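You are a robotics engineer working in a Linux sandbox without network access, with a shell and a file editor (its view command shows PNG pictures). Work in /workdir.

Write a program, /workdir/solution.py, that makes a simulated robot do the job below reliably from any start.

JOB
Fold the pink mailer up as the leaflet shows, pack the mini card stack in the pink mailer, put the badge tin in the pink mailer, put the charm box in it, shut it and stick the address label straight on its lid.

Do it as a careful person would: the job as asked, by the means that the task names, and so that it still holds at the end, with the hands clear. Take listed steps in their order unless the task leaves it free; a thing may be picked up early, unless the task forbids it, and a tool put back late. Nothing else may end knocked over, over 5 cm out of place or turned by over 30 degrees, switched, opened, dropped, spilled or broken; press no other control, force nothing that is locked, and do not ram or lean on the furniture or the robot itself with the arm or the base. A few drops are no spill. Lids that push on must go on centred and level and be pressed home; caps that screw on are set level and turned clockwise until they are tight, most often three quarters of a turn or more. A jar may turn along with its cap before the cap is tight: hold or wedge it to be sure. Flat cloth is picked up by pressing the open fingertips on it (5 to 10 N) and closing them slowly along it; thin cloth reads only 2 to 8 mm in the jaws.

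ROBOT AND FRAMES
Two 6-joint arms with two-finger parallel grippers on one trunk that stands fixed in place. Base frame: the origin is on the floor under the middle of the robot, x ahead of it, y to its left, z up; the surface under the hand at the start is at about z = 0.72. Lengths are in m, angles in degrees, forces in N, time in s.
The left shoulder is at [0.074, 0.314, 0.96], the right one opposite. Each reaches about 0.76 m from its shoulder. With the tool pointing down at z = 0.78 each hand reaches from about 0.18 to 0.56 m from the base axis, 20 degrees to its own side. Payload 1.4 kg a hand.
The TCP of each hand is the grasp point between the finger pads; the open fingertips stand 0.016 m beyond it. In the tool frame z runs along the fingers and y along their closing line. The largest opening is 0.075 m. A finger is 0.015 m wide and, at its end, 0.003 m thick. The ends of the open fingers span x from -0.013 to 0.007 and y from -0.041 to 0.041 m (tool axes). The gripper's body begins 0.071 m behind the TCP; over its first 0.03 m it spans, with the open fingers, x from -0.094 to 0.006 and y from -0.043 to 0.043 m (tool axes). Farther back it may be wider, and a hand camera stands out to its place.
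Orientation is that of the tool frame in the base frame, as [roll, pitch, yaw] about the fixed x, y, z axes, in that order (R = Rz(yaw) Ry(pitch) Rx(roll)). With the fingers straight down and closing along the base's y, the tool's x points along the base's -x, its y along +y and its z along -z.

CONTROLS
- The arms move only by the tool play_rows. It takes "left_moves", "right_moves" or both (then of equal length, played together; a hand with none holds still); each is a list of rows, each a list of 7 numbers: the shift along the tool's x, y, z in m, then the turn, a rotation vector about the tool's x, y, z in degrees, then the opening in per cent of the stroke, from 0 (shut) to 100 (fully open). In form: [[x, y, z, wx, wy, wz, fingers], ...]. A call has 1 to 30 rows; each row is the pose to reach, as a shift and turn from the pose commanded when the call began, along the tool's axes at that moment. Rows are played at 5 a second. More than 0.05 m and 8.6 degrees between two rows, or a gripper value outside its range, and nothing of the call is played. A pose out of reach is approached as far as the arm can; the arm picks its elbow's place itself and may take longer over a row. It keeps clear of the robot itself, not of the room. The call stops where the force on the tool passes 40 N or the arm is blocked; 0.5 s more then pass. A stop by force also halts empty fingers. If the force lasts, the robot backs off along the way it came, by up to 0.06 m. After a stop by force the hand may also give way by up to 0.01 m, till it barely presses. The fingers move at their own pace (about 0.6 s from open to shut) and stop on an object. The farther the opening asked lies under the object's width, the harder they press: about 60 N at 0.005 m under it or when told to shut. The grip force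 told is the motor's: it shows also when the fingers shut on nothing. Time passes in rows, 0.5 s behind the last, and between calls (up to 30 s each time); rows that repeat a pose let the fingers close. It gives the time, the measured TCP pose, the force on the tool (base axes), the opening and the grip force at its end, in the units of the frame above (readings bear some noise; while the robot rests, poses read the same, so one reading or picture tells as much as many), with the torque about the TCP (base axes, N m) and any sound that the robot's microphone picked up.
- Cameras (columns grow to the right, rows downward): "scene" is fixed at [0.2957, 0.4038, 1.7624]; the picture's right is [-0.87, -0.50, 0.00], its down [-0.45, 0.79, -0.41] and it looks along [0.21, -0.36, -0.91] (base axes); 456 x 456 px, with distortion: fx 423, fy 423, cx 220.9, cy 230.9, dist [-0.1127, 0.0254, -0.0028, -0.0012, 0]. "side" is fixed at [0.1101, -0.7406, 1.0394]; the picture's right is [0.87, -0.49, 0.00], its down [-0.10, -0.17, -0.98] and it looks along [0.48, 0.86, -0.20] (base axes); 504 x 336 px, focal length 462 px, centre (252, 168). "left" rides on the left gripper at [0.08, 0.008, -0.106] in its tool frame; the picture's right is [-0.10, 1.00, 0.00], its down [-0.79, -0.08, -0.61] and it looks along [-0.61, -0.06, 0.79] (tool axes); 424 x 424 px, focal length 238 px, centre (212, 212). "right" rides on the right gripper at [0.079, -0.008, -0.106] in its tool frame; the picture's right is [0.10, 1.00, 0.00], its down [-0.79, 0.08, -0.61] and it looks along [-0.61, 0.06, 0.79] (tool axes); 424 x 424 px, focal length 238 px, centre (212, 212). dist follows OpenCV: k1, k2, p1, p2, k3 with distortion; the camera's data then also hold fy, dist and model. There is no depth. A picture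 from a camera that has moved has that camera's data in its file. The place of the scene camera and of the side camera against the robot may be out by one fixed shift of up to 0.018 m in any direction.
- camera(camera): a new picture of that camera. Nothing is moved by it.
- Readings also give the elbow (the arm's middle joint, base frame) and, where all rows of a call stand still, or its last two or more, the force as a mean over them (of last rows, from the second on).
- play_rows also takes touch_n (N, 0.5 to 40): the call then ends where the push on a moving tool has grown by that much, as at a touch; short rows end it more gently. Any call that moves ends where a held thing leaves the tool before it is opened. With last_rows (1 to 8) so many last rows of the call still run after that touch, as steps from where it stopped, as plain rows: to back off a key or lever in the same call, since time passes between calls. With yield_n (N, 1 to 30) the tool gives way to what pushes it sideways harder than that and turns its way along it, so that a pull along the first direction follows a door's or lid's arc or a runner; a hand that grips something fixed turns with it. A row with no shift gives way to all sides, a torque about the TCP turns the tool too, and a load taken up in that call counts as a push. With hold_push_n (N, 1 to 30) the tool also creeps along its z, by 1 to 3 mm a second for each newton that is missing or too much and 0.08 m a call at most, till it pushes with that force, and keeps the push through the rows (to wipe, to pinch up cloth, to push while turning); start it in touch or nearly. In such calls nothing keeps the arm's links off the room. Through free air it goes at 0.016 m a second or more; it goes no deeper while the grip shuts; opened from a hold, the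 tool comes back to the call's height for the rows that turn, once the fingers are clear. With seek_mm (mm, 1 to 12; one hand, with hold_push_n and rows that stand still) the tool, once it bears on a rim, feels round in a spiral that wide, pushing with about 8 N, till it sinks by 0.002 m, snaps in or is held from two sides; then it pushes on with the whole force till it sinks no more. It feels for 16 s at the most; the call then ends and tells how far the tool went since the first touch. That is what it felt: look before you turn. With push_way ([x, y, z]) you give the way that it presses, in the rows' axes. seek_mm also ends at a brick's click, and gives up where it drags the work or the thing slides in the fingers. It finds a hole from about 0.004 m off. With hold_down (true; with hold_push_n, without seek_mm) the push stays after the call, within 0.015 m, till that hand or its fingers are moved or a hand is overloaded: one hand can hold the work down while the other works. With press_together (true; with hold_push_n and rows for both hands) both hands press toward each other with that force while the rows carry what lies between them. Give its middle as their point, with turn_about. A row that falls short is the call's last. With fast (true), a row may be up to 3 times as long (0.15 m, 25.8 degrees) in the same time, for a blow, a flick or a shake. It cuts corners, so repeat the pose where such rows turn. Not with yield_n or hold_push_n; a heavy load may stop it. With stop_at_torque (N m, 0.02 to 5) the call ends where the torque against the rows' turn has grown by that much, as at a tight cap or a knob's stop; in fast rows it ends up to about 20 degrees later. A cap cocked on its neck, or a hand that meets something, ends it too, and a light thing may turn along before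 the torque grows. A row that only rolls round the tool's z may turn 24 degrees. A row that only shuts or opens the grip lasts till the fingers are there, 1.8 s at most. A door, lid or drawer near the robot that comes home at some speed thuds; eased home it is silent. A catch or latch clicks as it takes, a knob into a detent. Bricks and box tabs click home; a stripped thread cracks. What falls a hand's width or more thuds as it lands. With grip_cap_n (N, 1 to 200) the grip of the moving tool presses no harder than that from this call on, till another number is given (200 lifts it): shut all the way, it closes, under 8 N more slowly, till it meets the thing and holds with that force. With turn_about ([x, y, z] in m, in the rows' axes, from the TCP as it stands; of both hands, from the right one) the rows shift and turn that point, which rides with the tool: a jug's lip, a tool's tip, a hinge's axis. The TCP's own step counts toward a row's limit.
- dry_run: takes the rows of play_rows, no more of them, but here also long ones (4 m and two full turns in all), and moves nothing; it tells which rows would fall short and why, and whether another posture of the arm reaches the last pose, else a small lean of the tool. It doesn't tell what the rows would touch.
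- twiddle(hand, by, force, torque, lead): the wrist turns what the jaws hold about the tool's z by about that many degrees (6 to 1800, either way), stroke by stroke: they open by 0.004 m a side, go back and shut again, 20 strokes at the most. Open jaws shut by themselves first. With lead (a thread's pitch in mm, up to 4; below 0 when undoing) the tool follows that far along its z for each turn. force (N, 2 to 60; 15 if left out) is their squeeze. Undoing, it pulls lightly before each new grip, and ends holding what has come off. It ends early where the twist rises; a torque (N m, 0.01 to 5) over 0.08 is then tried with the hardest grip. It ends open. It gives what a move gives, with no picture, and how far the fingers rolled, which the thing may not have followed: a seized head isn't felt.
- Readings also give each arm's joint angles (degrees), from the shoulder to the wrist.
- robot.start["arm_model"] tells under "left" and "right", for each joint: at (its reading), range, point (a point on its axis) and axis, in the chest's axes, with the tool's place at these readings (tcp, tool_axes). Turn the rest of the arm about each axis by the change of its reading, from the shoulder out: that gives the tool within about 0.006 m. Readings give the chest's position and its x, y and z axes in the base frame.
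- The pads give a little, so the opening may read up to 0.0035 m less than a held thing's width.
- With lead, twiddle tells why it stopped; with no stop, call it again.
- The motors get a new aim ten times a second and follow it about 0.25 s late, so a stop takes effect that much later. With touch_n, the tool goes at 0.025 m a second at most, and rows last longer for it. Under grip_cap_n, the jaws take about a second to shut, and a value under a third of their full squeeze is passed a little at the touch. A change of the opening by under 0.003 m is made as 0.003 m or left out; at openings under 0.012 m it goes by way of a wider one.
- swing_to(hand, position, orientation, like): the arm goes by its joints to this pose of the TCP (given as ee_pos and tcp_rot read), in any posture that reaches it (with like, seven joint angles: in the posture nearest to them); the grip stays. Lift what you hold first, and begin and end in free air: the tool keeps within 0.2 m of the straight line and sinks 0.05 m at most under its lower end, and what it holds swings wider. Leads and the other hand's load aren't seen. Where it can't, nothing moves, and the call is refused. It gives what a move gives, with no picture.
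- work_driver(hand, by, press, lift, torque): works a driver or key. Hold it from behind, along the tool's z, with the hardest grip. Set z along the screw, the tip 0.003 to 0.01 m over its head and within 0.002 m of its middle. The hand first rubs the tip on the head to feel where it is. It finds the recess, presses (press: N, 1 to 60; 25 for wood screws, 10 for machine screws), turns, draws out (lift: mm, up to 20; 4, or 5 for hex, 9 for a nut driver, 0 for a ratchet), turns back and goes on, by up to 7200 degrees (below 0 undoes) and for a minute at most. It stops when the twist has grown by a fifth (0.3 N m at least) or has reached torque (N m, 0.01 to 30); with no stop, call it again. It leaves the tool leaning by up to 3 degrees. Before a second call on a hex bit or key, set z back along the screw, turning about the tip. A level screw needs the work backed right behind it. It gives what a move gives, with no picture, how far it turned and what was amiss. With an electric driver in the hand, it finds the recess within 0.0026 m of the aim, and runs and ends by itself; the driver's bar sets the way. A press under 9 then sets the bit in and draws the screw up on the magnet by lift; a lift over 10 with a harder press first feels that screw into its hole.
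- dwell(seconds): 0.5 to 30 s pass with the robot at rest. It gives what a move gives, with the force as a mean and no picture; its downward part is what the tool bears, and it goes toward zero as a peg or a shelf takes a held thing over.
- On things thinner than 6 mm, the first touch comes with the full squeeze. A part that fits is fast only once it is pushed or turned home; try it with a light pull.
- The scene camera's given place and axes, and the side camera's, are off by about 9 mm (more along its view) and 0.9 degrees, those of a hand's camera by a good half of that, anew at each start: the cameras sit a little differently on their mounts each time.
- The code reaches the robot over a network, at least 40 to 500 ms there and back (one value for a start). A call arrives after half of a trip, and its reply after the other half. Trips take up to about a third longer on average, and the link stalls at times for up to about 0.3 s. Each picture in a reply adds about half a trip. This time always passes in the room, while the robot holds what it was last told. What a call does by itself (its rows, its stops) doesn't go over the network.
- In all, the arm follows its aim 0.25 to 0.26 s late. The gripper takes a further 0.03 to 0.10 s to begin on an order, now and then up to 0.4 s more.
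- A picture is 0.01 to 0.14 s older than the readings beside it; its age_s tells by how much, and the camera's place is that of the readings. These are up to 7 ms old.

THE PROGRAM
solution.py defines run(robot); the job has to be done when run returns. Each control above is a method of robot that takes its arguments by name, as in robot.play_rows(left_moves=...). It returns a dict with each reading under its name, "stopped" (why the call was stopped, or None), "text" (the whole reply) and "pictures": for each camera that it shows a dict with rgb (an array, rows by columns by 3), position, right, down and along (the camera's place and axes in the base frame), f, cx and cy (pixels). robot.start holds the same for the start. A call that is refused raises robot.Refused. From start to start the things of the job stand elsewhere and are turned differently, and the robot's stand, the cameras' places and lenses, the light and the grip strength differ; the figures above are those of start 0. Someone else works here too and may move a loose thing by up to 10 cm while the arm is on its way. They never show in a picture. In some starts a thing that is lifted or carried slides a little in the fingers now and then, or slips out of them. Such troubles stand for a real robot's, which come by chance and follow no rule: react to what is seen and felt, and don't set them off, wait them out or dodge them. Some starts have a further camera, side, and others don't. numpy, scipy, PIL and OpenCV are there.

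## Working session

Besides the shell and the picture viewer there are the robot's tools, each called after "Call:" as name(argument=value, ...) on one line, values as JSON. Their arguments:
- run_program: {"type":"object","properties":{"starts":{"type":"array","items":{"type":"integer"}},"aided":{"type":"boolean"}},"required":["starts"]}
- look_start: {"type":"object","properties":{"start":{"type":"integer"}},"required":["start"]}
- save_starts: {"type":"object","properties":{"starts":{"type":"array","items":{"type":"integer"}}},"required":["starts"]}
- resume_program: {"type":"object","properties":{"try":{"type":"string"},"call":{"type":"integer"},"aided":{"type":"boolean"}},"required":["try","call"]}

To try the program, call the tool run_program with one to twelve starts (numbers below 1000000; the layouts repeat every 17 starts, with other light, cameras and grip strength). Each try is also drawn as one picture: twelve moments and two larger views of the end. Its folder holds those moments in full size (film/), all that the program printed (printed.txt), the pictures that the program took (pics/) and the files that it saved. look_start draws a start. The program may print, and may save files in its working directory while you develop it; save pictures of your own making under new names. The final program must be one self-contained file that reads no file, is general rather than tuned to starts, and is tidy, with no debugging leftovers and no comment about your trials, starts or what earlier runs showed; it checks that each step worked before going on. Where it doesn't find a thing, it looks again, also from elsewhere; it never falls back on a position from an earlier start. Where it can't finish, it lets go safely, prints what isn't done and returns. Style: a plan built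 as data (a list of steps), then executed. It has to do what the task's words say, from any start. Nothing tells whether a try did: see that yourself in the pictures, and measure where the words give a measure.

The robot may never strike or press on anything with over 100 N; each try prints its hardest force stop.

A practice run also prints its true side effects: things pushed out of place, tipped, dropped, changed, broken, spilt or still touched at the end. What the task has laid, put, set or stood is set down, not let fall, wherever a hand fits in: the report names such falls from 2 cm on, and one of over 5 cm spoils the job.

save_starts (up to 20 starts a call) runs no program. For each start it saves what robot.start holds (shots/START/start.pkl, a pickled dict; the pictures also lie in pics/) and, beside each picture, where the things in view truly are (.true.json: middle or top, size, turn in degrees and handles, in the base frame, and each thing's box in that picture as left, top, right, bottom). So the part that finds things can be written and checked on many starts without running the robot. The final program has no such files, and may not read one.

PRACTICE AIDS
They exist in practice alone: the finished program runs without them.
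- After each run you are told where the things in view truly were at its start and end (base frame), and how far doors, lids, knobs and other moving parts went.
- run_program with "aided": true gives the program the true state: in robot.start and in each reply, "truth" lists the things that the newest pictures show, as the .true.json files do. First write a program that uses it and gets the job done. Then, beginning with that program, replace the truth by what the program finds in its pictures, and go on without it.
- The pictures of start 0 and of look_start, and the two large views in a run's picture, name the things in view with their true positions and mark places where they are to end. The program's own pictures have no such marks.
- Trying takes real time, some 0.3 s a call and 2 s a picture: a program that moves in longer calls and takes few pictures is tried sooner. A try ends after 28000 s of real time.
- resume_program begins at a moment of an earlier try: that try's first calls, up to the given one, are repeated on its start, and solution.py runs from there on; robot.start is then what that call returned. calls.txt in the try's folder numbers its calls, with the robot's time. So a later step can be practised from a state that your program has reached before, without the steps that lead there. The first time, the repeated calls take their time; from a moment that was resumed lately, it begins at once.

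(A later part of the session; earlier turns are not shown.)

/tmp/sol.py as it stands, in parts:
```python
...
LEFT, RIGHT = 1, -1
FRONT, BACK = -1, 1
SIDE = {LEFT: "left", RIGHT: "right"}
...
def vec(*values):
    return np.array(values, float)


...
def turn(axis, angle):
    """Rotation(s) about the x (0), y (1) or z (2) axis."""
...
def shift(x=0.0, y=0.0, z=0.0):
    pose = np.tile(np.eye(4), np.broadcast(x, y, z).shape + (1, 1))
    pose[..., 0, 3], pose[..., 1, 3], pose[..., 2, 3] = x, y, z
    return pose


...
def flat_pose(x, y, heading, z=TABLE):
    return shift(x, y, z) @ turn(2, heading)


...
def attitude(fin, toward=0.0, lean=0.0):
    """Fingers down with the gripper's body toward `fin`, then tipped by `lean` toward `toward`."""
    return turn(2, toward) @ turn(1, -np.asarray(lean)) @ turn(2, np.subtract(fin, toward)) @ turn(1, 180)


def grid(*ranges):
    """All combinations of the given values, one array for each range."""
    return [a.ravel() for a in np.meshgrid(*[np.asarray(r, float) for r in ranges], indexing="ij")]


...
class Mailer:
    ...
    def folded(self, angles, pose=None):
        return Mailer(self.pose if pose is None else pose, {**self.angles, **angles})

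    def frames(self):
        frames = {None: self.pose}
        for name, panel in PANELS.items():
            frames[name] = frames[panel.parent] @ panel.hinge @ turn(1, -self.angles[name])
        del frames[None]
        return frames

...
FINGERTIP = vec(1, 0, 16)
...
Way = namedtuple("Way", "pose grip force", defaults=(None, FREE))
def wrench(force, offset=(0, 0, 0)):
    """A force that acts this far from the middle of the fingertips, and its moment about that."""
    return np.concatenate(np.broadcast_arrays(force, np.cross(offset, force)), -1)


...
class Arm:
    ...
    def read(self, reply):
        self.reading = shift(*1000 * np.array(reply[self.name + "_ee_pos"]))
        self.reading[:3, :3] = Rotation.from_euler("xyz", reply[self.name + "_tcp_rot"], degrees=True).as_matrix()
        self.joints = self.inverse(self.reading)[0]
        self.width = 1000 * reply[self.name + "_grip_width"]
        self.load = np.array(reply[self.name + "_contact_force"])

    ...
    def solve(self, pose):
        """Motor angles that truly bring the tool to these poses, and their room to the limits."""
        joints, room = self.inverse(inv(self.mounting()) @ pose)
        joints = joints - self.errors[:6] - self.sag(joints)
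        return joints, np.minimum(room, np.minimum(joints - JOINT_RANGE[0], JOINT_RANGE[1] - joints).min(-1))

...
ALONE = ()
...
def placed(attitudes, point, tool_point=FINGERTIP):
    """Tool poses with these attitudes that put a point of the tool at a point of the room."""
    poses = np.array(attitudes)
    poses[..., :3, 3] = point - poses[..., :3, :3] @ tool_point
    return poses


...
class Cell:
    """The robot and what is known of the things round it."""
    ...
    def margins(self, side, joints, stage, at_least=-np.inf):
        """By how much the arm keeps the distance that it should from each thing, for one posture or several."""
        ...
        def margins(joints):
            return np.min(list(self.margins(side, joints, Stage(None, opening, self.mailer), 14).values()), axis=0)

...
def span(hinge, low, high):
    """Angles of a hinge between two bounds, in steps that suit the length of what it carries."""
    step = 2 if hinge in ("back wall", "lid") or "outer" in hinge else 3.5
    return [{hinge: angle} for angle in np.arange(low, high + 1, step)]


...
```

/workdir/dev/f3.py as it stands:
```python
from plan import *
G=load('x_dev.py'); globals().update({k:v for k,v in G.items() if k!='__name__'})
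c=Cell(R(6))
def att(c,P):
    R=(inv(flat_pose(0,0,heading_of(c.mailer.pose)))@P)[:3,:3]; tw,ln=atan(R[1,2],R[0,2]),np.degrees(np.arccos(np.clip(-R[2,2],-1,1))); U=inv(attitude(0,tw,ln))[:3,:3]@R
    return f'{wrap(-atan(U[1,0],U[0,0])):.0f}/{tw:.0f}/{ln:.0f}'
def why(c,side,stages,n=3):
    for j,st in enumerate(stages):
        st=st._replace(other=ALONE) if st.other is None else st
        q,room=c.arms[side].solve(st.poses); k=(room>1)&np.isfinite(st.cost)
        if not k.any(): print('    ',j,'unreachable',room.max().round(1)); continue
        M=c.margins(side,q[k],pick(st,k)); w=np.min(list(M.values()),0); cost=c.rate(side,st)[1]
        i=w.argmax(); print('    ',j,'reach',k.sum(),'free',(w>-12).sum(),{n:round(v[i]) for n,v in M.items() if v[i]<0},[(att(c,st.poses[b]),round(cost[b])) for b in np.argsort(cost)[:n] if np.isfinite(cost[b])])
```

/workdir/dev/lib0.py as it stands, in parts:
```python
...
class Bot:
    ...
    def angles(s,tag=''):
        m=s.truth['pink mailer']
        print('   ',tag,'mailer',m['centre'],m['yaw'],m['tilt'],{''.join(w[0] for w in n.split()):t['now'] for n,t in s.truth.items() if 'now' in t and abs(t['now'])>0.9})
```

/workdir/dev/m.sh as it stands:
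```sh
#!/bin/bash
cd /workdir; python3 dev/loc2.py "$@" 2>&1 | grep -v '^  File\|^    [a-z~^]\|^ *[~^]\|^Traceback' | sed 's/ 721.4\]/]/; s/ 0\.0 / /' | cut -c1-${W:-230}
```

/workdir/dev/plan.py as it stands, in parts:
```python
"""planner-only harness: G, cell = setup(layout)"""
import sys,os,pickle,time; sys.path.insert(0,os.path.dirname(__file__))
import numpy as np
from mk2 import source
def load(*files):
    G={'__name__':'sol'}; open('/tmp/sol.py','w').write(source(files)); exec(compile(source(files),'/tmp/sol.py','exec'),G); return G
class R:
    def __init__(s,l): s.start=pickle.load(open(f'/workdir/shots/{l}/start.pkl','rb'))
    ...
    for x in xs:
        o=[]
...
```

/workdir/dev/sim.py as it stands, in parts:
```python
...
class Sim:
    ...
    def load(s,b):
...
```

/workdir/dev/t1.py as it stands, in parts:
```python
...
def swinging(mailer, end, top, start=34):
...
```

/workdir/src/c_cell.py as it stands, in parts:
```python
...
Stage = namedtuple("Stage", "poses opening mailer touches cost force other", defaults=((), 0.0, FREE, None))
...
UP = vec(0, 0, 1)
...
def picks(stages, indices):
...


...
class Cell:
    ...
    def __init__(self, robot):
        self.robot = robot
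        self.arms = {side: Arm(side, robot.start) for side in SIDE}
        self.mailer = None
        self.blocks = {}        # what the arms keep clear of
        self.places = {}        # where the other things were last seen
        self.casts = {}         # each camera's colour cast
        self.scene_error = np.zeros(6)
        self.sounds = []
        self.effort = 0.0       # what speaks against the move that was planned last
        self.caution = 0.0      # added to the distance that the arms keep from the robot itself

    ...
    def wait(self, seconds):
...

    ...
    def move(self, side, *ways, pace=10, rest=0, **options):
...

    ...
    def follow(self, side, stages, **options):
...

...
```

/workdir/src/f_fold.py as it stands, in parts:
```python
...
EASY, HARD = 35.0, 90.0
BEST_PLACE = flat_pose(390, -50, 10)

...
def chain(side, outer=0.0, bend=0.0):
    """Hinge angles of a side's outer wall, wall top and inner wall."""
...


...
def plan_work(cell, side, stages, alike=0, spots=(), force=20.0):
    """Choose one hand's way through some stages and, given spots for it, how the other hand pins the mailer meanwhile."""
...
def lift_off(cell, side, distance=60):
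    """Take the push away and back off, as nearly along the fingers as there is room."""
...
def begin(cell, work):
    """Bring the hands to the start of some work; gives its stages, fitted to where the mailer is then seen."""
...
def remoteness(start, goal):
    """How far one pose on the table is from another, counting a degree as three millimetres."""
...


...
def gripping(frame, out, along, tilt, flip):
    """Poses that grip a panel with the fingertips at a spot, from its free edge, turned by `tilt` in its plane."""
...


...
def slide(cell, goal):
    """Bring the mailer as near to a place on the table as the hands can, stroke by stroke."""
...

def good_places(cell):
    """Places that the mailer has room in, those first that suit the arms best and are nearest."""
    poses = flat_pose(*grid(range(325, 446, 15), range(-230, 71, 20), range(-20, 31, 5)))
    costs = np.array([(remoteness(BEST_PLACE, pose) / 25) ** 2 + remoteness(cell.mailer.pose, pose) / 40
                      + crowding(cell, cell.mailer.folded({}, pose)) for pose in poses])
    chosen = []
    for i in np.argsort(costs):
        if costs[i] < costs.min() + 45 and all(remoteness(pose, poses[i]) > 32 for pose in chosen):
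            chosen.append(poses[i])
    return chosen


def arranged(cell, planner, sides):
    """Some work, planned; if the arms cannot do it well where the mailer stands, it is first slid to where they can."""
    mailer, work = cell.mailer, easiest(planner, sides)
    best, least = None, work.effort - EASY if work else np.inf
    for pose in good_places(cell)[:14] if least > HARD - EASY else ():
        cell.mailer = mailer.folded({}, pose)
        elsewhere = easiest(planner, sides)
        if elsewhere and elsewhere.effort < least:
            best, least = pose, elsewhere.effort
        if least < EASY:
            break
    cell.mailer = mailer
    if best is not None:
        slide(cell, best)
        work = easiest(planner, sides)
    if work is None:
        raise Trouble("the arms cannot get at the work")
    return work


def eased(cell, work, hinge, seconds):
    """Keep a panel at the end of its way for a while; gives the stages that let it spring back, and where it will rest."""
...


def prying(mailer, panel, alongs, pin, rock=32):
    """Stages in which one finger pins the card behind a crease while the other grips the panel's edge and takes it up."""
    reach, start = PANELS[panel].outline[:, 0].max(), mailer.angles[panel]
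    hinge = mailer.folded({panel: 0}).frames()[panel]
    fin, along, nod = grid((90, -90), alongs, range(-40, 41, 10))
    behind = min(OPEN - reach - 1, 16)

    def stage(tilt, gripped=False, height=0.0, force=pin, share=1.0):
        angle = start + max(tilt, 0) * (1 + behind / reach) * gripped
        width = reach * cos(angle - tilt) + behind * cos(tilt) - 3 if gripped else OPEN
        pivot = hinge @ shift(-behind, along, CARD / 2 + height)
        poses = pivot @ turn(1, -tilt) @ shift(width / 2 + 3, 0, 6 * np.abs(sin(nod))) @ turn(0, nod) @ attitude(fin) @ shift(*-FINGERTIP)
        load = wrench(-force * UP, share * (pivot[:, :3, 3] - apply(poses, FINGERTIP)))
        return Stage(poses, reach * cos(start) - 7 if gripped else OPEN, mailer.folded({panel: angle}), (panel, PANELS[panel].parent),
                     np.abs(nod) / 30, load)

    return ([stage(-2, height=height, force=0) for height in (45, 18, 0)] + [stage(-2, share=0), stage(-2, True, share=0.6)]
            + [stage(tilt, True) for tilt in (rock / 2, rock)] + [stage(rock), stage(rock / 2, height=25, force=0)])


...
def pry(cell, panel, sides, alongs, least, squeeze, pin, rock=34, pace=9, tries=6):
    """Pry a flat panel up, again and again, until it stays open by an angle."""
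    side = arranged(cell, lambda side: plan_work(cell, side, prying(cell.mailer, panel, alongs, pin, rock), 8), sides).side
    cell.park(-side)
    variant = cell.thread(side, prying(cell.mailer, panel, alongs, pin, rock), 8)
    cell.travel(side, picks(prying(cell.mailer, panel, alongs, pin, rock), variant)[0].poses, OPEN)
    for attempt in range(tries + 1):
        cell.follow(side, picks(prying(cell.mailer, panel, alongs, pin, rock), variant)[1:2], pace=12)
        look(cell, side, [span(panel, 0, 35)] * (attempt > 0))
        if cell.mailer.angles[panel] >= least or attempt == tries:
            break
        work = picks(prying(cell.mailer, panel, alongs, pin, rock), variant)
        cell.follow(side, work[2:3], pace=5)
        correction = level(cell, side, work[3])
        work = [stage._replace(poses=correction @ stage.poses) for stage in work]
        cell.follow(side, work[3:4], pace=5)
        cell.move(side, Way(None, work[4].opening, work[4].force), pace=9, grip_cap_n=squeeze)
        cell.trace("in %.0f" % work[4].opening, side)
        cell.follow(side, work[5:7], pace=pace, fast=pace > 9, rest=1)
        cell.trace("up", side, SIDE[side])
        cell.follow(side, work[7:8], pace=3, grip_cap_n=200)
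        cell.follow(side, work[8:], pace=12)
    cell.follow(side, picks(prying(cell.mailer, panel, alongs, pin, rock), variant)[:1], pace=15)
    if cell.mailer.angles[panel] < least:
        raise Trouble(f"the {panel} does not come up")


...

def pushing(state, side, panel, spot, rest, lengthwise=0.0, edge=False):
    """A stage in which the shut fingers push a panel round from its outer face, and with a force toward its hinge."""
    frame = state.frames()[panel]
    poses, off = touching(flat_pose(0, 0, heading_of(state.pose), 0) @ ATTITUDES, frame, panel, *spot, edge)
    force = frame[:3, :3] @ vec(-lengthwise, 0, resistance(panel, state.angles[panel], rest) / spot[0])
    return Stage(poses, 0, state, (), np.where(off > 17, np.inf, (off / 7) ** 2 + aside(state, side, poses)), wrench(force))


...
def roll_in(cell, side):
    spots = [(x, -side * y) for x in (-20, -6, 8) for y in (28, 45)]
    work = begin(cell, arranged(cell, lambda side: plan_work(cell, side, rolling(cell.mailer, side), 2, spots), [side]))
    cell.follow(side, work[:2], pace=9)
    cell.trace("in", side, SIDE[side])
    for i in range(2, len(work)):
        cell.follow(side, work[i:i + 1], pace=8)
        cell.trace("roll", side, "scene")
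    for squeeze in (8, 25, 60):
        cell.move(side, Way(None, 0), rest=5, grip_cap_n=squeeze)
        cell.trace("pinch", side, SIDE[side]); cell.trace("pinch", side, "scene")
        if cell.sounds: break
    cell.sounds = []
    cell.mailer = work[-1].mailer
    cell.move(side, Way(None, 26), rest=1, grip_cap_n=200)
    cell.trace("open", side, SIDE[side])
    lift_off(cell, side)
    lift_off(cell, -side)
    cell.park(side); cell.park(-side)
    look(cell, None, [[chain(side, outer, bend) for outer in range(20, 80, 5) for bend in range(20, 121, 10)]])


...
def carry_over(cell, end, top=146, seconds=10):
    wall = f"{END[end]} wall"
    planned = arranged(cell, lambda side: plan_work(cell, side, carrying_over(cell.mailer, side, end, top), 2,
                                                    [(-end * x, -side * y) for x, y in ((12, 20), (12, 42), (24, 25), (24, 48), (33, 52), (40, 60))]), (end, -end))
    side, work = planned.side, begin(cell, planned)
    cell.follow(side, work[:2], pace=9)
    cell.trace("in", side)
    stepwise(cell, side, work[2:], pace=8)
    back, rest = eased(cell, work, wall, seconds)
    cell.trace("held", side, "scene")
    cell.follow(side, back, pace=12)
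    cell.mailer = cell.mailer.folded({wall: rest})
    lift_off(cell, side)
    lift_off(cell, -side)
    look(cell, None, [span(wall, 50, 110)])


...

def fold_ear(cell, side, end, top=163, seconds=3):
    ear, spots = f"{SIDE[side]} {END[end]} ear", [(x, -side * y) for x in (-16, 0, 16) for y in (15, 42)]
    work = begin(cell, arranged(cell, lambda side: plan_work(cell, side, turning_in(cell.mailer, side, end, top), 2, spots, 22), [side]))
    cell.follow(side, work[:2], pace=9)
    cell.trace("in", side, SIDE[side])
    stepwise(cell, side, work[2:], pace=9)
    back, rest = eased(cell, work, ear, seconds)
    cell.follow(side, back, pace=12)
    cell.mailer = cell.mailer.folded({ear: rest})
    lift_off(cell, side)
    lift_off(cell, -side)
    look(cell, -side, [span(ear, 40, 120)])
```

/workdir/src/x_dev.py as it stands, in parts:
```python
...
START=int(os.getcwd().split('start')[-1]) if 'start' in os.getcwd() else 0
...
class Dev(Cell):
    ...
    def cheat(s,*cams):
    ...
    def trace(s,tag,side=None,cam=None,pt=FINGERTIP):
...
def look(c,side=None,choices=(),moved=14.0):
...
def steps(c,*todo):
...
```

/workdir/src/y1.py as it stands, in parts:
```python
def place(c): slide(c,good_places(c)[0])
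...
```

```bash
cd /workdir && python3 - <<'EOF'
s=open('src/f_fold.py').read()
s=s.replace("BEST_PLACE = flat_pose(390, -50, 10)","ASKEW, SQUARE = flat_pose(395, -65, 30), flat_pose(400, -50, 4)")
s=s.replace('''def good_places(cell):
    """Places that the mailer has room in, those first that suit the arms best and are nearest."""
    poses = flat_pose(*grid(range(325, 446, 15), range(-230, 71, 20), range(-20, 31, 5)))
    costs = np.array([(remoteness(BEST_PLACE, pose) / 25) ** 2''','''def good_places(cell, best):
    """Places that the mailer has room in, those first that are nearest to the best one and to where it is."""
    poses = flat_pose(*grid(range(325, 446, 15), range(-230, 71, 20), range(-20, 41, 5)))
    costs = np.array([(remoteness(best, pose) / 25) ** 2''')
s=s.replace("good_places(cell)[:14]","good_places(cell, cell.station)[:14]")
s=s.replace('''def pushing(state''','''def swinging(mailer, top):
    """Stages in which the fingers grip the front wall from its top edge and swing it up, pressing the mailer down by it."""
    wall, rest = "front wall", mailer.angles["front wall"]
    along, tilt, flip = grid((-68, -50, -32, 32, 50, 68), range(-70, 71, 10), (1, -1))
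    start = max(rest, 36)

    def stage(angle, opening=0.0, force=4.0):
        state = mailer.folded({wall: angle})
        poses = gripping(state.frames()[wall], 44, along, tilt, flip)
        return Stage(poses, opening, state, (wall, "left front ear", "right front ear"), (tilt / 60) ** 2 + (along / 60) ** 2, wrench(-force * UP))

    around = stage(start, 30 + 1.1 * (start - rest), 0)._replace(mailer=mailer)
    return [around._replace(poses=around.poses @ shift(z=-55)), around] + [stage(angle) for angle in np.linspace(start, top, 9)]


def swing_front_wall(cell, top=105, seconds=6):
    planned = arranged(cell, lambda side: plan_work(cell, side, swinging(cell.mailer, top), 10), (RIGHT, LEFT))
    side, work = planned.side, begin(cell, planned)
    cell.follow(side, work[:2], pace=6)
    cell.trace("at", side, SIDE[side])
    cell.move(side, Way(None, 0), rest=1, grip_cap_n=200)
    cell.trace("grip", side, "scene")
    cell.follow(side, work[2:], pace=9)
    cell.trace("turn", side, "scene")
    back, rest = eased(cell, work[2:], "front wall", seconds)
    cell.follow(side, back, pace=12)
    cell.mailer = cell.mailer.folded({"front wall": rest})
    cell.move(side, Way(None, 34), rest=1)
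    lift_off(cell, side)
    look(cell, side, [span("front wall", 25, 100)])


def pushing(state''')
s=s.replace("def fold_ear(cell, side, end, top=163, seconds=3):","def fold_ear(cell, side, end, top=140, seconds=3):")
s=s.replace('''    back, rest = eased(cell, work, ear, seconds)
''','''    back, rest = eased(cell, work, ear, seconds)
    cell.trace("held", side, "scene")
''')
s=s.replace("for x, y in ((12, 20), (12, 42), (24, 25), (24, 48), (33, 52), (40, 60))]","for x, y in ((12, 20), (12, 42), (24, 25), (24, 48), (33, 52))]")
s=s.replace('''    for i in range(2, len(work)):
        cell.follow(side, work[i:i + 1], pace=8)
        cell.trace("roll", side, "scene")
''','''    cell.follow(side, work[2:-12], pace=8)
    cell.trace("roll", side, "scene")
    for i in range(len(work) - 12, len(work), 2):
        cell.follow(side, work[i:i + 2], pace=8)
        cell.trace("roll", side, "scene")
''')
s=s.replace('''        cell.trace("pinch", side, SIDE[side]); cell.trace("pinch", side, "scene")''','''        cell.trace("pinch", side, "scene")''')
s=s.replace('''    look(cell, None, [[chain(side, outer, bend) for outer in range(20, 80, 5) for bend in range(20, 121, 10)]])''','''    look(cell, None, [[chain(side, 90, 180)] + [chain(side, outer, bend) for outer in range(20, 80, 5) for bend in range(20, 121, 10)]])
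    cell.trace("end", None, "scene")''')
# escalation in pry
s=s.replace('''def prying(mailer, panel, alongs, pin, rock=32):''','''def prying(mailer, panel, alongs, pin, rock=32, dip=2):''')
s=s.replace('''    return ([stage(-2, height=height, force=0) for height in (45, 18, 0)] + [stage(-2, share=0), stage(-2, True, share=0.6)]''','''    return ([stage(-2, height=height, force=0) for height in (45, 18, 0)] + [stage(-2, share=0), stage(-dip, True, share=0.6)]''')
s=s.replace('''        work = picks(prying(cell.mailer, panel, alongs, pin, rock), variant)
        cell.follow(side, work[2:3], pace=5)''','''        if attempt and cell.mailer.angles[panel] < before + 3:
            pin, squeeze, dip = min(pin + 3, 22), min(squeeze + 3, 15), min(dip + 1, 4)
        before = cell.mailer.angles[panel]
        work = picks(prying(cell.mailer, panel, alongs, pin, rock, dip), variant)
        cell.follow(side, work[2:3], pace=5)''')
s=s.replace('''    for attempt in range(tries + 1):
        cell.follow(side, picks(prying''','''    before, dip = 0, 2
    for attempt in range(tries + 1):
        cell.follow(side, picks(prying''')
s=s.replace('''cell.trace("in %.0f" % work[4].opening, side)''','''cell.trace("in %.0f %.0f" % (work[4].opening, squeeze), side)''')
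open('src/f_fold.py','w').write(s)
s=open('src/c_cell.py').read()
s=s.replace("        self.mailer = None\n","        self.mailer = None\n        self.station = None     # the place that suits the present work best\n")
open('src/c_cell.py','w').write(s)
open('src/y1.py','w').write('''def place(c,k):
    c.station=(ASKEW,SQUARE)[k]; slide(c,good_places(c,c.station)[0])
def upright(c,end): carry_over(c,BACK,94,1) if end==BACK else swing_front_wall(c,93,1)
def todo(kind):
    return ([(place,0),(pry,'front wall',(RIGHT,LEFT),(-50,-25,25,50),17,13,20,35),(pry,'left lid wing',(LEFT,RIGHT),(-58,),17,7,13),(raise_back_wall,LEFT,126,8 if kind else 20)]
      +([(carry_over,BACK,146,15),(swing_front_wall,100,4),(carry_over,FRONT,146,15)] if kind else [(swing_front_wall,112,20)])
      +[(fold_ear,RIGHT,FRONT),(fold_ear,RIGHT,BACK),(place,1),(fold_ear,LEFT,FRONT),(fold_ear,LEFT,BACK),
      (pry,'left inner wall',(LEFT,),(-25,0,25),17,7,14),(roll_in,LEFT),(pry,'right inner wall',(RIGHT,),(-25,0,25),17,7,14),(roll_in,RIGHT),(upright,FRONT),(upright,BACK)])
def main(c):
    c.begin(); c.station=c.station if c.station is not None else ASKEW
    if c.mock and not c.step: c.robot.set(**SET); c.wait(.5); c.cheat()
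    steps(c,*todo(KIND if KIND is not None else int(START%17 not in (10,12,1)))[FROM:TO])
FROM=0;TO=99;SET={};KIND=None
''')
EOF
time W=200 dev/m.sh 6 x_dev.py y1.py film=24 "G={'FROM':5,'TO':8,'SET':dict(fw=20,bw=79,llw=10),'VERBOSE':1}" "pose=(.393,-.064,30)" mu_table=.45 mu_finger=.7 | sed 's/ F\[.*\] w/ w/; s/lag \[[^]]*\]//' | head -40
```

```text
>> swing_front_wall 100 4
   thread right 0.1s room 18 effort 1 {} -80/24/56 -92/116/22
#5 t14 at tip[-87.4 -68.   27.4] err[-0.3 -0.   0.1] w47.6  | [393.  -64. ] 30.0 fw=20 bw=79 llw=10
#6 t15 grip tip[-85.1 -68.7  28.8] err[ 2.  -0.7  1.4] w2.9  | [396.6 -62.8 721.9] 30.9 0.3 fw=35 bw=79 low=-0.5 llw=10
#7 t17 turn tip[-36.8 -68.5  48.4] err[ 7.1 -0.5  3.6] w2.9  | [400.7 -61.5 722.2] 30.3 0.5 fw=98 bw=78 l=-0.5 low=-1.0 llw=10 row=0.6
#11 t26 done | [398.4 -63.7] 30.3 fw=50 bw=78 l=-0.5 llw=10
>> carry_over -1 146
   thread right 1.1s room 28 effort 7 {} -100/40/48
   thread left 0.7s room 34 effort 11 {'mailer': (-3, 11)} -100/-60/12
#16 t45 in tip[-106.4  -56.2   35.5] err[-1.3  0.6 -0. ] w-0.0  | [398.4 -63.7] 30.3 fw=51 bw=78 l=-0.5 llw=10
#18 t64 held tip[-17.6 -45.2  35.9] err[-3.6 -5.2  4.1] w-0.1  | [399.9 -62.3] 31.1 fw=138 bw=78 l=-0.6 lfe=-30 llw=10 rfe=-26
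#21 t70 done | [399.9 -62.3] 31.1 fw=83 bw=78 l=-0.6 lfe=-10 llw=10 rfe=-5.3
>> fold_ear -1 -1
   thread right 0.8s room 28 effort 17 {'address label': (-2, 1)} -40/20/48 -40/60/48
   thread left 1.3s room 59 effort 6 {} -80/-90/36
#26 t86 in tip[ -75.9 -117.2   20. ] err[-0.4 -0.   0.2] w-0.0  | [400.  -62.4] 31.1 fw=83 bw=78 l=-0.5 lfe=-10 llw=10 rfe=-5.2
#28 t93 held tip[-26.9 -66.3  21.6] err[-0.7 -2.8  0. ] w0.0  | [400.  -62.4] 31.1 fw=84 bw=78 l=-0.5 lfe=-10 llw=10 rfe=138
#31 t100 done | [399.9 -62.3] 31.1 fw=82 bw=78 l=-0.5 lfe=-10 llw=10 rfe=72
near {'d': 0.012, 'who': ('left_rail', 'right_f1_0'), 'call': 19} hits [('rf1_1', 'right_front_ear')]
real	0m16.756s
user	0m16.919s
sys	0m0.164s
```

```bash
cd /workdir && cat src/e_things.py src/h_label.py src/y3.py && sed -n '/^def photograph/,$p' src/d_see.py
```

```text
# ---------------------------------------------------------------- seeing the other things

Face = namedtuple("Face", "colours points outward sides", defaults=((1, -1),))
Thing = namedtuple("Thing", "faces size centre ranges")


def rim(corners, height, closed=True):
    """Points along an outline that runs anticlockwise, and their outward directions."""
    corners = np.array(corners, float)
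    lines = list(zip(corners, np.roll(corners, -1, 0)))[:len(corners) - 1 + closed]
    gap = sum(np.linalg.norm(b - a) for a, b in lines) / 36
    spots = [(*(a + (b - a) * (k + 0.5) / n), height, *(unit(b - a)[::-1] * (1, -1)), 0)
             for a, b in lines for n in [max(round(np.linalg.norm(b - a) / gap), 1)] for k in range(n)]
    return np.split(np.array(spots), 2, axis=1)


def oblong(length, width, x=0.0):
    return [(x + a * length / 2, b * width / 2) for a, b in ((-1, -1), (1, -1), (1, 1), (-1, 1))]


def disc(diameter):
    return [(cos(angle) * diameter / 2, sin(angle) * diameter / 2) for angle in range(0, 360, 15)]


MAT_TOP, FEEDER_TOP, ITEM_HEIGHT = 6.0, 75.0, 16.0
LABEL_LENGTH, LABEL_WIDTH = 78.0, 54.0
ANYWHERE = (330, 650, 90)
THINGS = {
    "mat": Thing([Face(("blue",), *rim(oblong(280, 180), MAT_TOP))], (280, 180, MAT_TOP), 0, ANYWHERE),
    "address label": Thing([Face(("white", "paper"), *rim(oblong(LABEL_LENGTH, LABEL_WIDTH), FEEDER_TOP)),
                            Face(("slate",), *rim([(-8, -59), (104, -59), (104, 59), (-8, 59)], FEEDER_TOP, False), (1, 0))],
                           (144, 118, FEEDER_TOP), 32, ANYWHERE),
    "leaflet": Thing([Face(("paper", "white", "red"), *rim([(50, 210), (0, 210), (0, -210), (50, -210)], 4, False), (1, 0)),
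                      Face(("wood",), *rim([(0, 210), (0, -210)], 4, False), (-1, 1))], (160, 420, 300), 80, (220, 400, 25)),
    "table's edge": Thing([Face(("wood", "pink", "blue"), *rim([(0, 300), (0, -300)], 0, False))], (0, 0, 0), 0, (330, 0, 15)),
    "mini card stack": Thing([Face(("white", "paper", "teal"), *rim(oblong(85, 54), MAT_TOP + 11))],
                             (85, 54, MAT_TOP + ITEM_HEIGHT), 0, (220, 220, 90)),
    "badge tin": Thing([Face(("yellow",), *rim(disc(42), MAT_TOP + ITEM_HEIGHT))], (52, 52, MAT_TOP + ITEM_HEIGHT), 0, (220, 220, 0)),
    "charm box": Thing([Face(("purple",), *rim(oblong(62, 42), MAT_TOP + 9))], (62, 42, MAT_TOP + ITEM_HEIGHT), 0, (220, 220, 90))}
ITEMS = ("mini card stack", "badge tin", "charm box")


def likeness(picture, colours):
    """How surely each pixel has one of these colours rather than another one that there is to see."""
    apart = np.log(cv2.GaussianBlur(picture.rgb, (0, 0), 0.5) / picture.cast + 8)[..., None, :] - np.log(np.add(list(COLOURS.values()), 8))
    light = apart.mean(-1)
    squares = ((apart - light[..., None]) ** 2).sum(-1) / 0.12 ** 2 + (light / 0.35) ** 2
    odds = np.exp(squares.min(-1, keepdims=True) - squares)
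    return np.where(picture.covered, 0.3, odds @ np.isin(list(COLOURS), colours) / odds.sum(-1)).astype(np.float32)


def locate(picture, name, near, ranges):
    """Where a picture shows a thing, within ranges of x, y and heading from a pose; None if it is not made out there."""
    thing = THINGS[name]
    images = [likeness(picture, face.colours) for face in thing.faces]
    radius = max(np.linalg.norm(thing.faces[0].points[:, :2], axis=1))
    pixel = np.linalg.norm(picture.eye - near[:3, 3]) / picture.focal[0]
    steps = np.geomspace(min(radius / 4, 16), pixel / 5, 5)

    def template(step):
        depth = np.clip(step, 1.6 * pixel, None) + 1.5
        return [(image, np.concatenate([face.points - depth * face.outward, face.points + depth * face.outward]),
                 np.repeat(face.sides, len(face.points)) / len(face.points)) for image, face in zip(images, thing.faces)]

    pose = scan(picture, near, ranges, steps, radius, template)
    picture.rating = min(picture.at(image, picture.project(apply(pose, points))) @ weights for image, points, weights in template(pixel))
    return pose if picture.rating > 0.4 else None


def note_place(cell, name, pose):
    thing = THINGS[name]
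    cell.places[name] = pose
    if thing.size[2]:
        cell.blocks[name] = Block(pose @ shift(thing.centre, 0, thing.size[2] / 2), thing.size)


def survey(cell, picture, names):
    """Find things in a picture of the whole table; tells which of them it does not show."""
    missing = []
    for name in names:
        near = cell.places.get("mat") if name in ITEMS else None
        ranges = THINGS[name].ranges if near is not None or name not in ITEMS else (*ANYWHERE[:2], THINGS[name].ranges[2])
        pose = locate(picture, name, flat_pose({"leaflet": 740, "table's edge": 150}.get(name, 450), 0, 0) if near is None else near, ranges)
        if pose is None:
            missing.append(name)
        else:
            note_place(cell, name, pose)
    return missing
# ---------------------------------------------------------------- labelling

LABEL = "address label"
LABEL_GRIP = shift(14 - LABEL_LENGTH / 2)


def examine(cell, side, name, distance=200):
    """Bring a hand's camera over a thing and find its place there."""
    centre = apply(cell.places[name], vec(0, 0, THINGS[name].size[2]))
    attitudes = ATTITUDES[(ATTITUDES[:, 2, :3] @ LINE_OF_SIGHT) < -cos(40)]
    cell.travel(side, viewing(cell, side, centre, (distance, distance + 40), attitudes, 30 * (1 + attitudes[:, 2, :3] @ LINE_OF_SIGHT)), OPEN)
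    picture = photograph(cell, side)
    pose = locate(picture, name, cell.places[name], (120, 120, THINGS[name].ranges[2]))
    cell.found(picture, name, pose)
    if pose is None:
        raise Trouble(f"the {name} is not where it was")
    note_place(cell, name, pose)


def label_grips():
    """Tool poses, in the label's frame, that pinch its free end, and what speaks against each."""
    yaw, pitch, fin = grid(range(-50, 51, 10), range(20, 56, 5), (90, -90))
    return LABEL_GRIP @ turn(2, yaw) @ attitude(fin, 0, 90 - pitch) @ shift(*-FINGERTIP), (yaw / 15) ** 2 + ((pitch - 20) / 10) ** 2


def peeling(cell):
    """Stages that take the label by the end that stands out from the feeder and draw it off."""
    grips, cost = label_grips()
    label = cell.places[LABEL] @ shift(z=FEEDER_TOP)
    return [Stage(label @ motion @ grips @ shift(z=-back), opening, cell.mailer, touches, cost)
            for motion, back, opening, touches in ((shift(z=5), 45, 36, ()), (shift(), 0, 36, (LABEL,)), (shift(), 0, 0, (LABEL,)),
                                                   (shift(-10, 0, 12), 0, 0, (LABEL,)), (shift(-15, 0, 70), 0, 0, ()))]
def found(s,p,name,pose):
    t=s.truth.get(name); say(f'   found #{s.n}',name,round(p.rating,2),pose is not None and t and np.r_[(inv(s.G)@pose)[:2,3]-1000*np.array(t['centre'][:2]),wrap(heading_of(inv(s.G)@pose)-t['yaw']-90*(name=='address label'),180)])
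Dev.found=found
def lab(c,tag,*cams):
    for k in cams: 
        if not c.mock and (k!='side' or 'side' in c.robot.start['pictures']): c.call('camera',camera=k)
    t=c.truth[LABEL]; a=c.arms[RIGHT]; P=inv(a.pose@shift(*FINGERTIP))@c.G@flat_pose(*1000*np.array(t['centre'][:2]),t['yaw']+90,1000*t['centre'][2])
    say(f'#{c.n} {tag}',{k:v for k,v in t.items() if k not in('name','box','size')},LABEL in c.fresh,'in tool',P[:3,3],'w%.1f'%a.width,a.load)
def label_test(c):
    if not c.mock: examine(c,RIGHT,LABEL)
    grips,cost=label_grips(); st=peeling(c); spot=c.mailer.pose@shift(SPOT,0,CARD)
    def lay(up,back=0,opening=0): return Stage(shift(z=up)@spot@grips@shift(z=-back),opening,c.mailer,tuple(PANELS),cost)
    st2=[lay(70),lay(4),lay(6,40,10)]
    cost2=c.rate_alike(RIGHT,st2)[1]; st[0]=st[0]._replace(cost=cost+cost2); v=c.thread(RIGHT,st,4); w=picks(st,v); w2=picks(st2,v)
    g=grips[v[0]]; pitch=np.degrees(np.arcsin(-g[2,2])); say('pitch',pitch,'yaw',atan(g[1,2],g[0,2]))
    c.travel(RIGHT,w[0].poses,36); lab(c,'before','right')
    c.follow(RIGHT,w[1:2],pace=6); lab(c,'at','right','side')
    c.move(RIGHT,Way(None,0),rest=3,grip_cap_n=CAP); lab(c,'shut','right','side')
    c.follow(RIGHT,w[3:4],pace=3); lab(c,'peel','right','side')
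    c.follow(RIGHT,w[4:],pace=8); lab(c,'up','right','side')
    c.travel(RIGHT,w2[0].poses,pace=8); lab(c,'over','right','side')
    pin=holding(c,LEFT,[(SPOT+25,0)],w2[1:],6)
    c.travel(LEFT,pin.poses@shift(z=-70),0); lab(c,'watch','left')
    for up in (45,30,18,10,4):
        c.move(RIGHT,Way(shift(z=up-4)@w2[1].poses),pace=4); lab(c,f'down {up}','left','right')
    c.move(LEFT,Way(shift(z=8)@pin.poses),pace=12); c.move(LEFT,Way(pin.poses),Way(None,None,pin.force),pace=4); lab(c,'pinned','left','right')
    c.move(RIGHT,Way(shift(z=3)@w2[1].poses,8),rest=2,grip_cap_n=200); lab(c,'open','left','right')
    for back in (8,16,28):
        c.move(RIGHT,Way(shift(*-back*unit(w2[1].poses[:3,2]*(1,1,0))+(0,0,3))@w2[1].poses),pace=4); lab(c,f'back {back}','left','right')
    lift_off(c,RIGHT); c.park(RIGHT)
    c.move(LEFT,Way(shift(*-55*c.mailer.pose[:3,0])@pin.poses,None,pin.force/2),pace=6); lab(c,'wiped','left')
    lift_off(c,LEFT); lab(c,'end','left','scene')
SPOT=12; CAP=10
def main(c):
    global CAP
    c.begin()
    if START>16 or c.mock:
        CAP=5 if START>33 else 200; steps(c,(label_test,))
    else: steps(c,*TODO)
def photograph(cell, side=None):
    """A picture of one hand's camera or of the scene camera, with the camera's calibrated pose and the arms marked."""
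    name = SIDE.get(side, "scene")
    for _ in range(4 if side else 0):
        before = cell.arms[side].reading
        cell.wait(0.5)
        if np.abs(cell.arms[side].reading - before).max() < 1:
            break
    picture = Picture(cell.call("camera", camera=name)["pictures"][name])
    picture.cast = cell.casts.setdefault(name, picture.cast)
    picture.pose = cell.arms[side].pose @ cell.arms[side].true_lens() if side else picture.given @ pose_of(cell.scene_error)
    for other in set(SIDE) - {side}:
        arm = cell.arms[other]
        links = arm.true_links(arm.joints)
        picture.hide(*arm.balls(links, arm.width))
        for a, b in zip(links[1:3], links[2:4]):
            picture.hide(np.linspace(a[:3, 3], b[:3, 3], 10), np.full(10, 35))
    return picture


def viewing(cell, side, point, distances, attitudes, cost=0.0):
    """The best of the poses in which a hand's camera sees a point from one of these distances, clear of the fingers."""
    lens = cell.arms[side].lens[:3, 3]
    poses = np.concatenate([placed(attitudes, point, lens + distance * LINE_OF_SIGHT) for distance in distances])
    cost = (cost + np.zeros((len(distances), len(attitudes))) + np.arange(len(distances))[:, None]).ravel()
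    return cell.choose(side, [Stage(poses, OPEN, cell.mailer, (), cost), Stage(shift(z=-35) @ poses, OPEN, cell.mailer)])[0].poses


def fingertip_pixels(pictures, arm):
    """Where the open fingers end in a hand's pictures; they are what stays dark in all of them."""
    light = np.percentile([picture.rgb.max(2) for picture in pictures], 75, axis=0).astype(np.float32)
    found = []
    for u, v in pictures[0].project(apply(pictures[0].pose @ inv(arm.lens), SEEN_FINGERTIPS)).astype(int) - 45:
        window = cv2.resize(light[v:v + 100, u:u + 90], None, fx=4, fy=4)
        labels = cv2.connectedComponents((window < (np.percentile(window, 2) + np.median(window[:200])) / 2).astype(np.uint8))[1]
        rows, columns = np.nonzero(labels == np.bincount(labels[-1], minlength=2)[1:].argmax() + 1)
        if not len(rows) or rows.min() == 0:
            raise Trouble(f"the {arm.name} hand's fingertips are not seen")
        found.append((u + (columns[rows < rows.min() + 5].mean() + 0.5) / 4 - 0.5, v + rows.min() / 4 - 0.5))
    return np.array(found)


def sight(cell, side):
    """How the flat mailer lies before a camera, and how much that finding counts; None if it is not made out."""
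    picture = photograph(cell, side)
    mailer, information = fit(picture, cell.mailer, (40, 40, 20, 4, 4, 8), {}, (16, 12, 9, 6, 4, 3, 2, 2), search(picture, cell.mailer, 42, 9))
    borne_out = agreement(picture, mailer)
    if borne_out.sum() < 35 or borne_out.mean() < 0.7:
        return None
    doubt = inv(information + 1e-4 * np.eye(6))
    if side:
        tool = inv(mailer.pose) @ cell.arms[side].pose
        lever = np.transpose([six_of(tool @ pose_of(step) @ inv(tool)) for step in np.diag(HAND_JITTER)])
        doubt += lever @ lever.T
    return Sighting(side, picture, side and cell.arms[side].joints, inv(picture.pose) @ mailer.pose, inv(np.linalg.cholesky(doubt)))


def explain(cell, sightings, fingertips):
    """Adjust the arms, the cameras and the mailer's place to all sightings; tells how badly each is then met."""
    def misfits(values):
        cell.arms[LEFT].errors, cell.arms[RIGHT].errors, cell.scene_error, place = np.split(values, (18, 36, 42))
        cell.mailer = Mailer(flat_pose(*place))
        cameras = {None: iter([s.picture.given @ pose_of(cell.scene_error) for s in sightings if not s.side])}
        for side in {s.side for s in sightings} - {None}:
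            arm = cell.arms[side]
            cameras[side] = iter(arm.true_links(np.array([s.joints for s in sightings if s.side == side]))[-1] @ arm.true_lens())
        parts = [s.weight @ six_of(inv(next(cameras[s.side]) @ s.mailer) @ cell.mailer.pose) for s in sightings]
        for side, (picture, pixels) in fingertips.items():
            seen = picture.project(apply(picture.pose @ inv(cell.arms[side].true_lens()), SEEN_FINGERTIPS))
            parts.append((seen - pixels).ravel() / 0.5)
        return np.concatenate(parts + [values[:42] / np.r_[ARM_SPREAD, ARM_SPREAD, SCENE_SPREAD]])

    start = np.r_[cell.arms[LEFT].errors, cell.arms[RIGHT].errors, cell.scene_error, cell.mailer.pose[:2, 3], heading_of(cell.mailer.pose)]
    best = least_squares(misfits, start, loss="soft_l1", f_scale=2.5, x_scale="jac", max_nfev=8).x
    return np.linalg.norm(misfits(best)[:6 * len(sightings)].reshape(-1, 6), axis=1)


def varied_views(cell, side, count):
    """Poses for looking at the flat mailer whose joint angles differ as much as they can."""
    attitudes = ATTITUDES[-ATTITUDES[:, 2, 2] > cos(50)]
    lens = cell.arms[side].lens[:3, 3]
    poses = np.concatenate([placed(attitudes, apply(cell.mailer.pose, vec(x, side * y, 0)), lens + 250 * LINE_OF_SIGHT)
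                            for x, y in ((-40, 0), (0, 90), (60, 0), (110, 40))])
    joints, cost = cell.rate(side, Stage(poses, OPEN, cell.mailer))
    good = np.flatnonzero(cost + cell.rate(side, Stage(shift(z=-45) @ poses, OPEN, cell.mailer))[1] < 1)
    if len(good) < count:
        raise Trouble(f"the {SIDE[side]} hand cannot get a view of the mailer")
    chosen = [good[np.linalg.norm(joints[good] - np.median(joints[good], axis=0), axis=1).argmin()]]
    while len(chosen) < count:
        chosen.append(good[np.linalg.norm((joints[good, None] - joints[chosen]) * (1, 1, 1, 1, 1, 0.6), axis=2).min(1).argmax()])
    return poses[chosen[:1] + sorted(chosen[1:], key=lambda i: joints[i, 5])]


def calibrate(cell):
    """Find the flat mailer and, by looking at it from many sides, the errors of the arms and of the cameras."""
    for side in SIDE:
        cell.park(side)
    cell.mailer = search(photograph(cell), Mailer(flat_pose(360, -90, 0)), 240, 54)
    sightings, fingertips = [sight(cell, None)], {}
    if sightings[0] is None:
        raise Trouble("the flat mailer is not seen")
    for side in SIDE:
        for pose in varied_views(cell, side, 7):
            cell.travel(side, pose, OPEN)
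            sightings += filter(None, [sight(cell, side)])
            misfits = explain(cell, sightings, fingertips)
        pictures = [s.picture for s in sightings if s.side == side]
        if len(pictures) < 5:
            raise Trouble(f"the {SIDE[side]} camera has too few good views of the mailer")
        fingertips[side] = pictures[0], fingertip_pixels(pictures, cell.arms[side])
        cell.park(side)
    misfits = explain(cell, sightings + list(filter(None, [sight(cell, None)])), fingertips)
    say("   misfits", misfits)
    if np.sort(misfits)[-2] > 6 or misfits[[0, -1]].max() > 6:
        raise Trouble("the pictures of the mailer do not agree")


# ---------------------------------------------------------------- following the mailer

def swept(picture, mailer, paths):
    """Of several ways in which the mailer may be folded, the one that the picture bears out best."""
    return mailer.folded(max(paths, key=lambda angles: (agreement(picture, mailer.folded(angles), reach=3) - 0.4).sum()))


def span(hinge, low, high):
    """Angles of a hinge between two bounds, in steps that suit the length of what it carries."""
    step = 2 if hinge in ("back wall", "lid") or "outer" in hinge else 3.5
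    return [{hinge: angle} for angle in np.arange(low, high + 1, step)]


def follow_mailer(picture, mailer, choices, moved, height):
    """The mailer as a picture shows it, how well it does, and how unsure the pose and the angles then are."""
    hinges = {name: 0.7 + angle / 25 for name, angle in list(mailer.angles.items())[1:] if angle > 2}
    hinges.update({name: 12 for paths in choices for name in paths[0]})
    spread = np.r_[moved, moved, height, height / 3, height / 3, moved / 2]
    state = search(picture, mailer, moved, moved / 3) if moved > 10 else mailer
    state = fit(picture, state, spread, hinges, (10, 7, 5))[0]
    for paths in choices:
        state = swept(picture, state, paths + [{}])
    guess = mailer.folded({name: state.angles[name] for paths in choices for name in paths[0]})
    state, information = fit(picture, guess, spread, hinges, (5, 4, 3, 3), state)
    doubts = np.sqrt(np.diag(inv(information + np.diag(np.r_[spread, list(hinges.values())] ** -2.0))))
    return state, agreement(picture, state), dict(zip(hinges, doubts[6:]), pose=np.linalg.norm(doubts[[0, 1, 5]]))


def look(cell, side=None, choices=(), moved=14.0):
    """Bring the model of the mailer up to date with a new picture; tells how unsure its pose and angles remain.

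    `choices` are lists of ways in which parts of it may be folded. If it is not where it was, it is looked for.
    """
    picture = photograph(cell, side)
    for reach in (moved, 130):
        guess = cell.mailer if reach == moved else search(photograph(cell), cell.mailer, reach, 36)
        state, borne_out, doubts = follow_mailer(picture, guess, choices, max(moved, 14 * (reach != moved)), 3.0 if side else 0.7)
        cell.looked(picture, state, borne_out, doubts)
        if borne_out.sum() > 25 and borne_out.mean() > 0.6:
            cell.mailer = state
            return doubts
    raise Trouble("the mailer is not made out")
```

```bash
cd /workdir && python3 - <<'EOF'
import pickle,numpy as np
P=pickle.load(open('dev/places.pkl','rb'))
for l in range(17):
    o=f'{l:2d}'
    for n,(p,) in P[l].items():
        if n in('mini card stack','badge tin','charm box','leaflet'):
            x,y=p[:2,3]; h=np.degrees(np.arctan2(p[1,0],p[0,0])); r=np.hypot(x-74,y-314); b=np.degrees(np.arctan2(y-314,x-74))
            o+=f' | {n[:5]} {x:4.0f},{y:4.0f} r{r:3.0f} h{(h+90)%180-90:4.0f} rel{(h-b+90)%180-90:4.0f}'
    print(o)
print(list(P[0]))
EOF
```

```text
 0 | leafl  786, -62 r805 h   0 rel  28 | mini   682, 254 r611 h  58 rel  64 | badge  597, 292 r523 h  44 rel  46 | charm  543, 369 r472 h  49 rel  42
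 1 | leafl  843, -29 r842 h  -4 rel  20 | mini   611, 164 r558 h  66 rel  82 | badge  522, 188 r465 h  52 rel  68 | charm  456, 257 r386 h  57 rel  65
 2 | leafl  672,-172 r770 h   4 rel  43 | mini   551, 203 r490 h -61 rel -48 | badge  478, 147 r437 h -75 rel -53 | charm  384, 135 r358 h -70 rel -40
 3 | mini   441, 160 r398 h  81 rel -76 | badge  349, 160 r315 h  67 rel -84 | charm  268, 209 r221 h  72 rel -80 | leafl  630,-180 r744 h   0 rel  42
 4 | leafl  771, -56 r789 h   0 rel  28 | mini   553, 348 r480 h -85 rel -89 | badge  464, 327 r390 h  81 rel  79 | charm  373, 355 r302 h  86 rel  78
 5 | leafl  778,-167 r853 h   0 rel  35 | mini   465, 209 r405 h  89 rel -76 | badge  557, 221 r492 h  75 rel  86 | charm  644, 182 r585 h  80 rel -87
 6 | leafl  737, -24 r744 h   0 rel  27 | mini   535, 410 r471 h  20 rel   8 | badge  579, 329 r505 h   6 rel   4 | charm  576, 234 r508 h  11 rel  20
 7 | mini   409, 217 r349 h -80 rel -64 | badge  322, 187 r279 h  86 rel -67 | charm  229, 207 r188 h -89 rel -54 | leafl  610,-180 r729 h   0 rel  43
 8 | leafl  703,-133 r772 h   1 rel  36 | mini   360, 145 r332 h -68 rel -37 | badge  440, 191 r386 h -82 rel -63 | charm  534, 190 r476 h -77 rel -62
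 9 | leafl  673,-151 r758 h  -1 rel  37 | mini   370, 265 r300 h  76 rel  85 | badge  462, 256 r392 h  62 rel  71 | charm  538, 199 r478 h  67 rel  81
10 | leafl  668,  -9 r676 h  -0 rel  28 | mini   353, 382 r287 h  81 rel  67 | badge  445, 382 r377 h  67 rel  57 | charm  526, 333 r452 h  72 rel  70
11 | mini   588, 169 r534 h  75 rel -89 | badge  497, 179 r444 h  61 rel  79 | charm  421, 236 r356 h  66 rel  79 | leafl  710,-180 r805 h   0 rel  38
12 | leafl  684, -33 r702 h  -1 rel  29 | mini   356, 334 r283 h  82 rel  78 | badge  448, 336 r375 h  68 rel  65 | charm  530, 288 r457 h  73 rel  76
13 | leafl  702,-206 r816 h  -1 rel  38 | mini   400, 168 r357 h -80 rel -56 | badge  488, 197 r430 h  86 rel -78 | charm  580, 176 r524 h -89 rel -74
14 | leafl  824,  71 r788 h  -4 rel  14 | mini   392, 455 r348 h   1 rel -23 | badge  407, 364 r337 h -13 rel -22 | charm  372, 276 r300 h  -8 rel  -1
15 | leafl  725, -61 r751 h   1 rel  31 | mini   285, 364 r217 h -81 rel  86 | badge  373, 392 r309 h  85 rel  70 | charm  466, 370 r396 h -90 rel  82
16 | leafl  632, -70 r677 h  -1 rel  34 | mini   438, 100 r422 h   5 rel  35 | badge  416, 190 r364 h  -9 rel  11 | charm  445, 280 r373 h  -4 rel   1
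['mat', 'leaflet', "table's edge", 'address label', 'mini card stack', 'badge tin', 'charm box']
```

```bash
cd /workdir/dev && cat > t2.py <<'EOF'
from f3 import *
P=pickle.load(open('places.pkl','rb'))
for l in (0,1,11,2,4,5,13,7,15,3):
  c=Cell(R(l)); o=f'{l}'
  for n in ('mini card stack','charm box'):
    p=P[l][n][0]; o+=f' | {n[:4]} r{np.hypot(p[0,3]-74,p[1,3]-314):.0f}'
    for cant in (0,6,12):
        yaw,nod,ct,off=grid((0,180),range(-60,61,5),(-cant,cant),(-15,0,15))
        poses=p@turn(2,yaw)@shift(off,0,10)@turn(0,ct)@attitude(0,0,nod)@shift(*-FINGERTIP)
        q,room=c.arms[LEFT].solve(poses); room2=c.arms[LEFT].solve(shift(z=40)@poses)[1]
        k=(np.minimum(room,room2)>2)&(np.min(list(c.margins(LEFT,q,Stage(None,70,None,other=ALONE)).values()),0)>-3)
        o+=f' c{cant}:'+(f'{nod[k].min():.0f}..{nod[k].max():.0f}' if k.any() else '-')
  print(o)
print([ (r,round(c.arms[LEFT].solve(placed(attitude(0,0,0),vec(74+r,314,730)))[1])) for r in range(470,560,10)])
EOF
python3 t2.py
```

```text
0 | mini r611 c0:- c6:- c12:-30..45 | char r472 c0:0..50 c6:-5..50 c12:-10..50
1 | mini r558 c0:- c6:- c12:-30..45 | char r386 c0:-35..50 c6:-35..50 c12:-30..50
11 | mini r534 c0:- c6:-15..35 c12:-30..50 | char r356 c0:-35..50 c6:-35..50 c12:-30..50
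2 | mini r490 c0:0..50 c6:-5..50 c12:-10..50 | char r358 c0:-35..50 c6:-35..50 c12:-30..50
4 | mini r480 c0:-35..50 c6:-35..50 c12:-30..50 | char r302 c0:-35..50 c6:-35..50 c12:-30..50
5 | mini r405 c0:-35..50 c6:-35..50 c12:-30..50 | char r585 c0:- c6:- c12:-
13 | mini r357 c0:-35..50 c6:-35..50 c12:-30..50 | char r524 c0:-35..50 c6:-35..50 c12:-30..50
7 | mini r349 c0:-35..50 c6:-35..50 c12:-30..50 | char r188 c0:-35..50 c6:-35..45 c12:-30..45
15 | mini r217 c0:-35..50 c6:-35..50 c12:-30..50 | char r396 c0:-35..50 c6:-35..50 c12:-30..50
3 | mini r398 c0:-35..50 c6:-35..50 c12:-30..50 | char r221 c0:-35..45 c6:-35..45 c12:-30..45
[(470, 0), (480, -18), (490, -18), (500, -18), (510, -18), (520, -22), (530, -27), (540, -32), (550, -37)]
```

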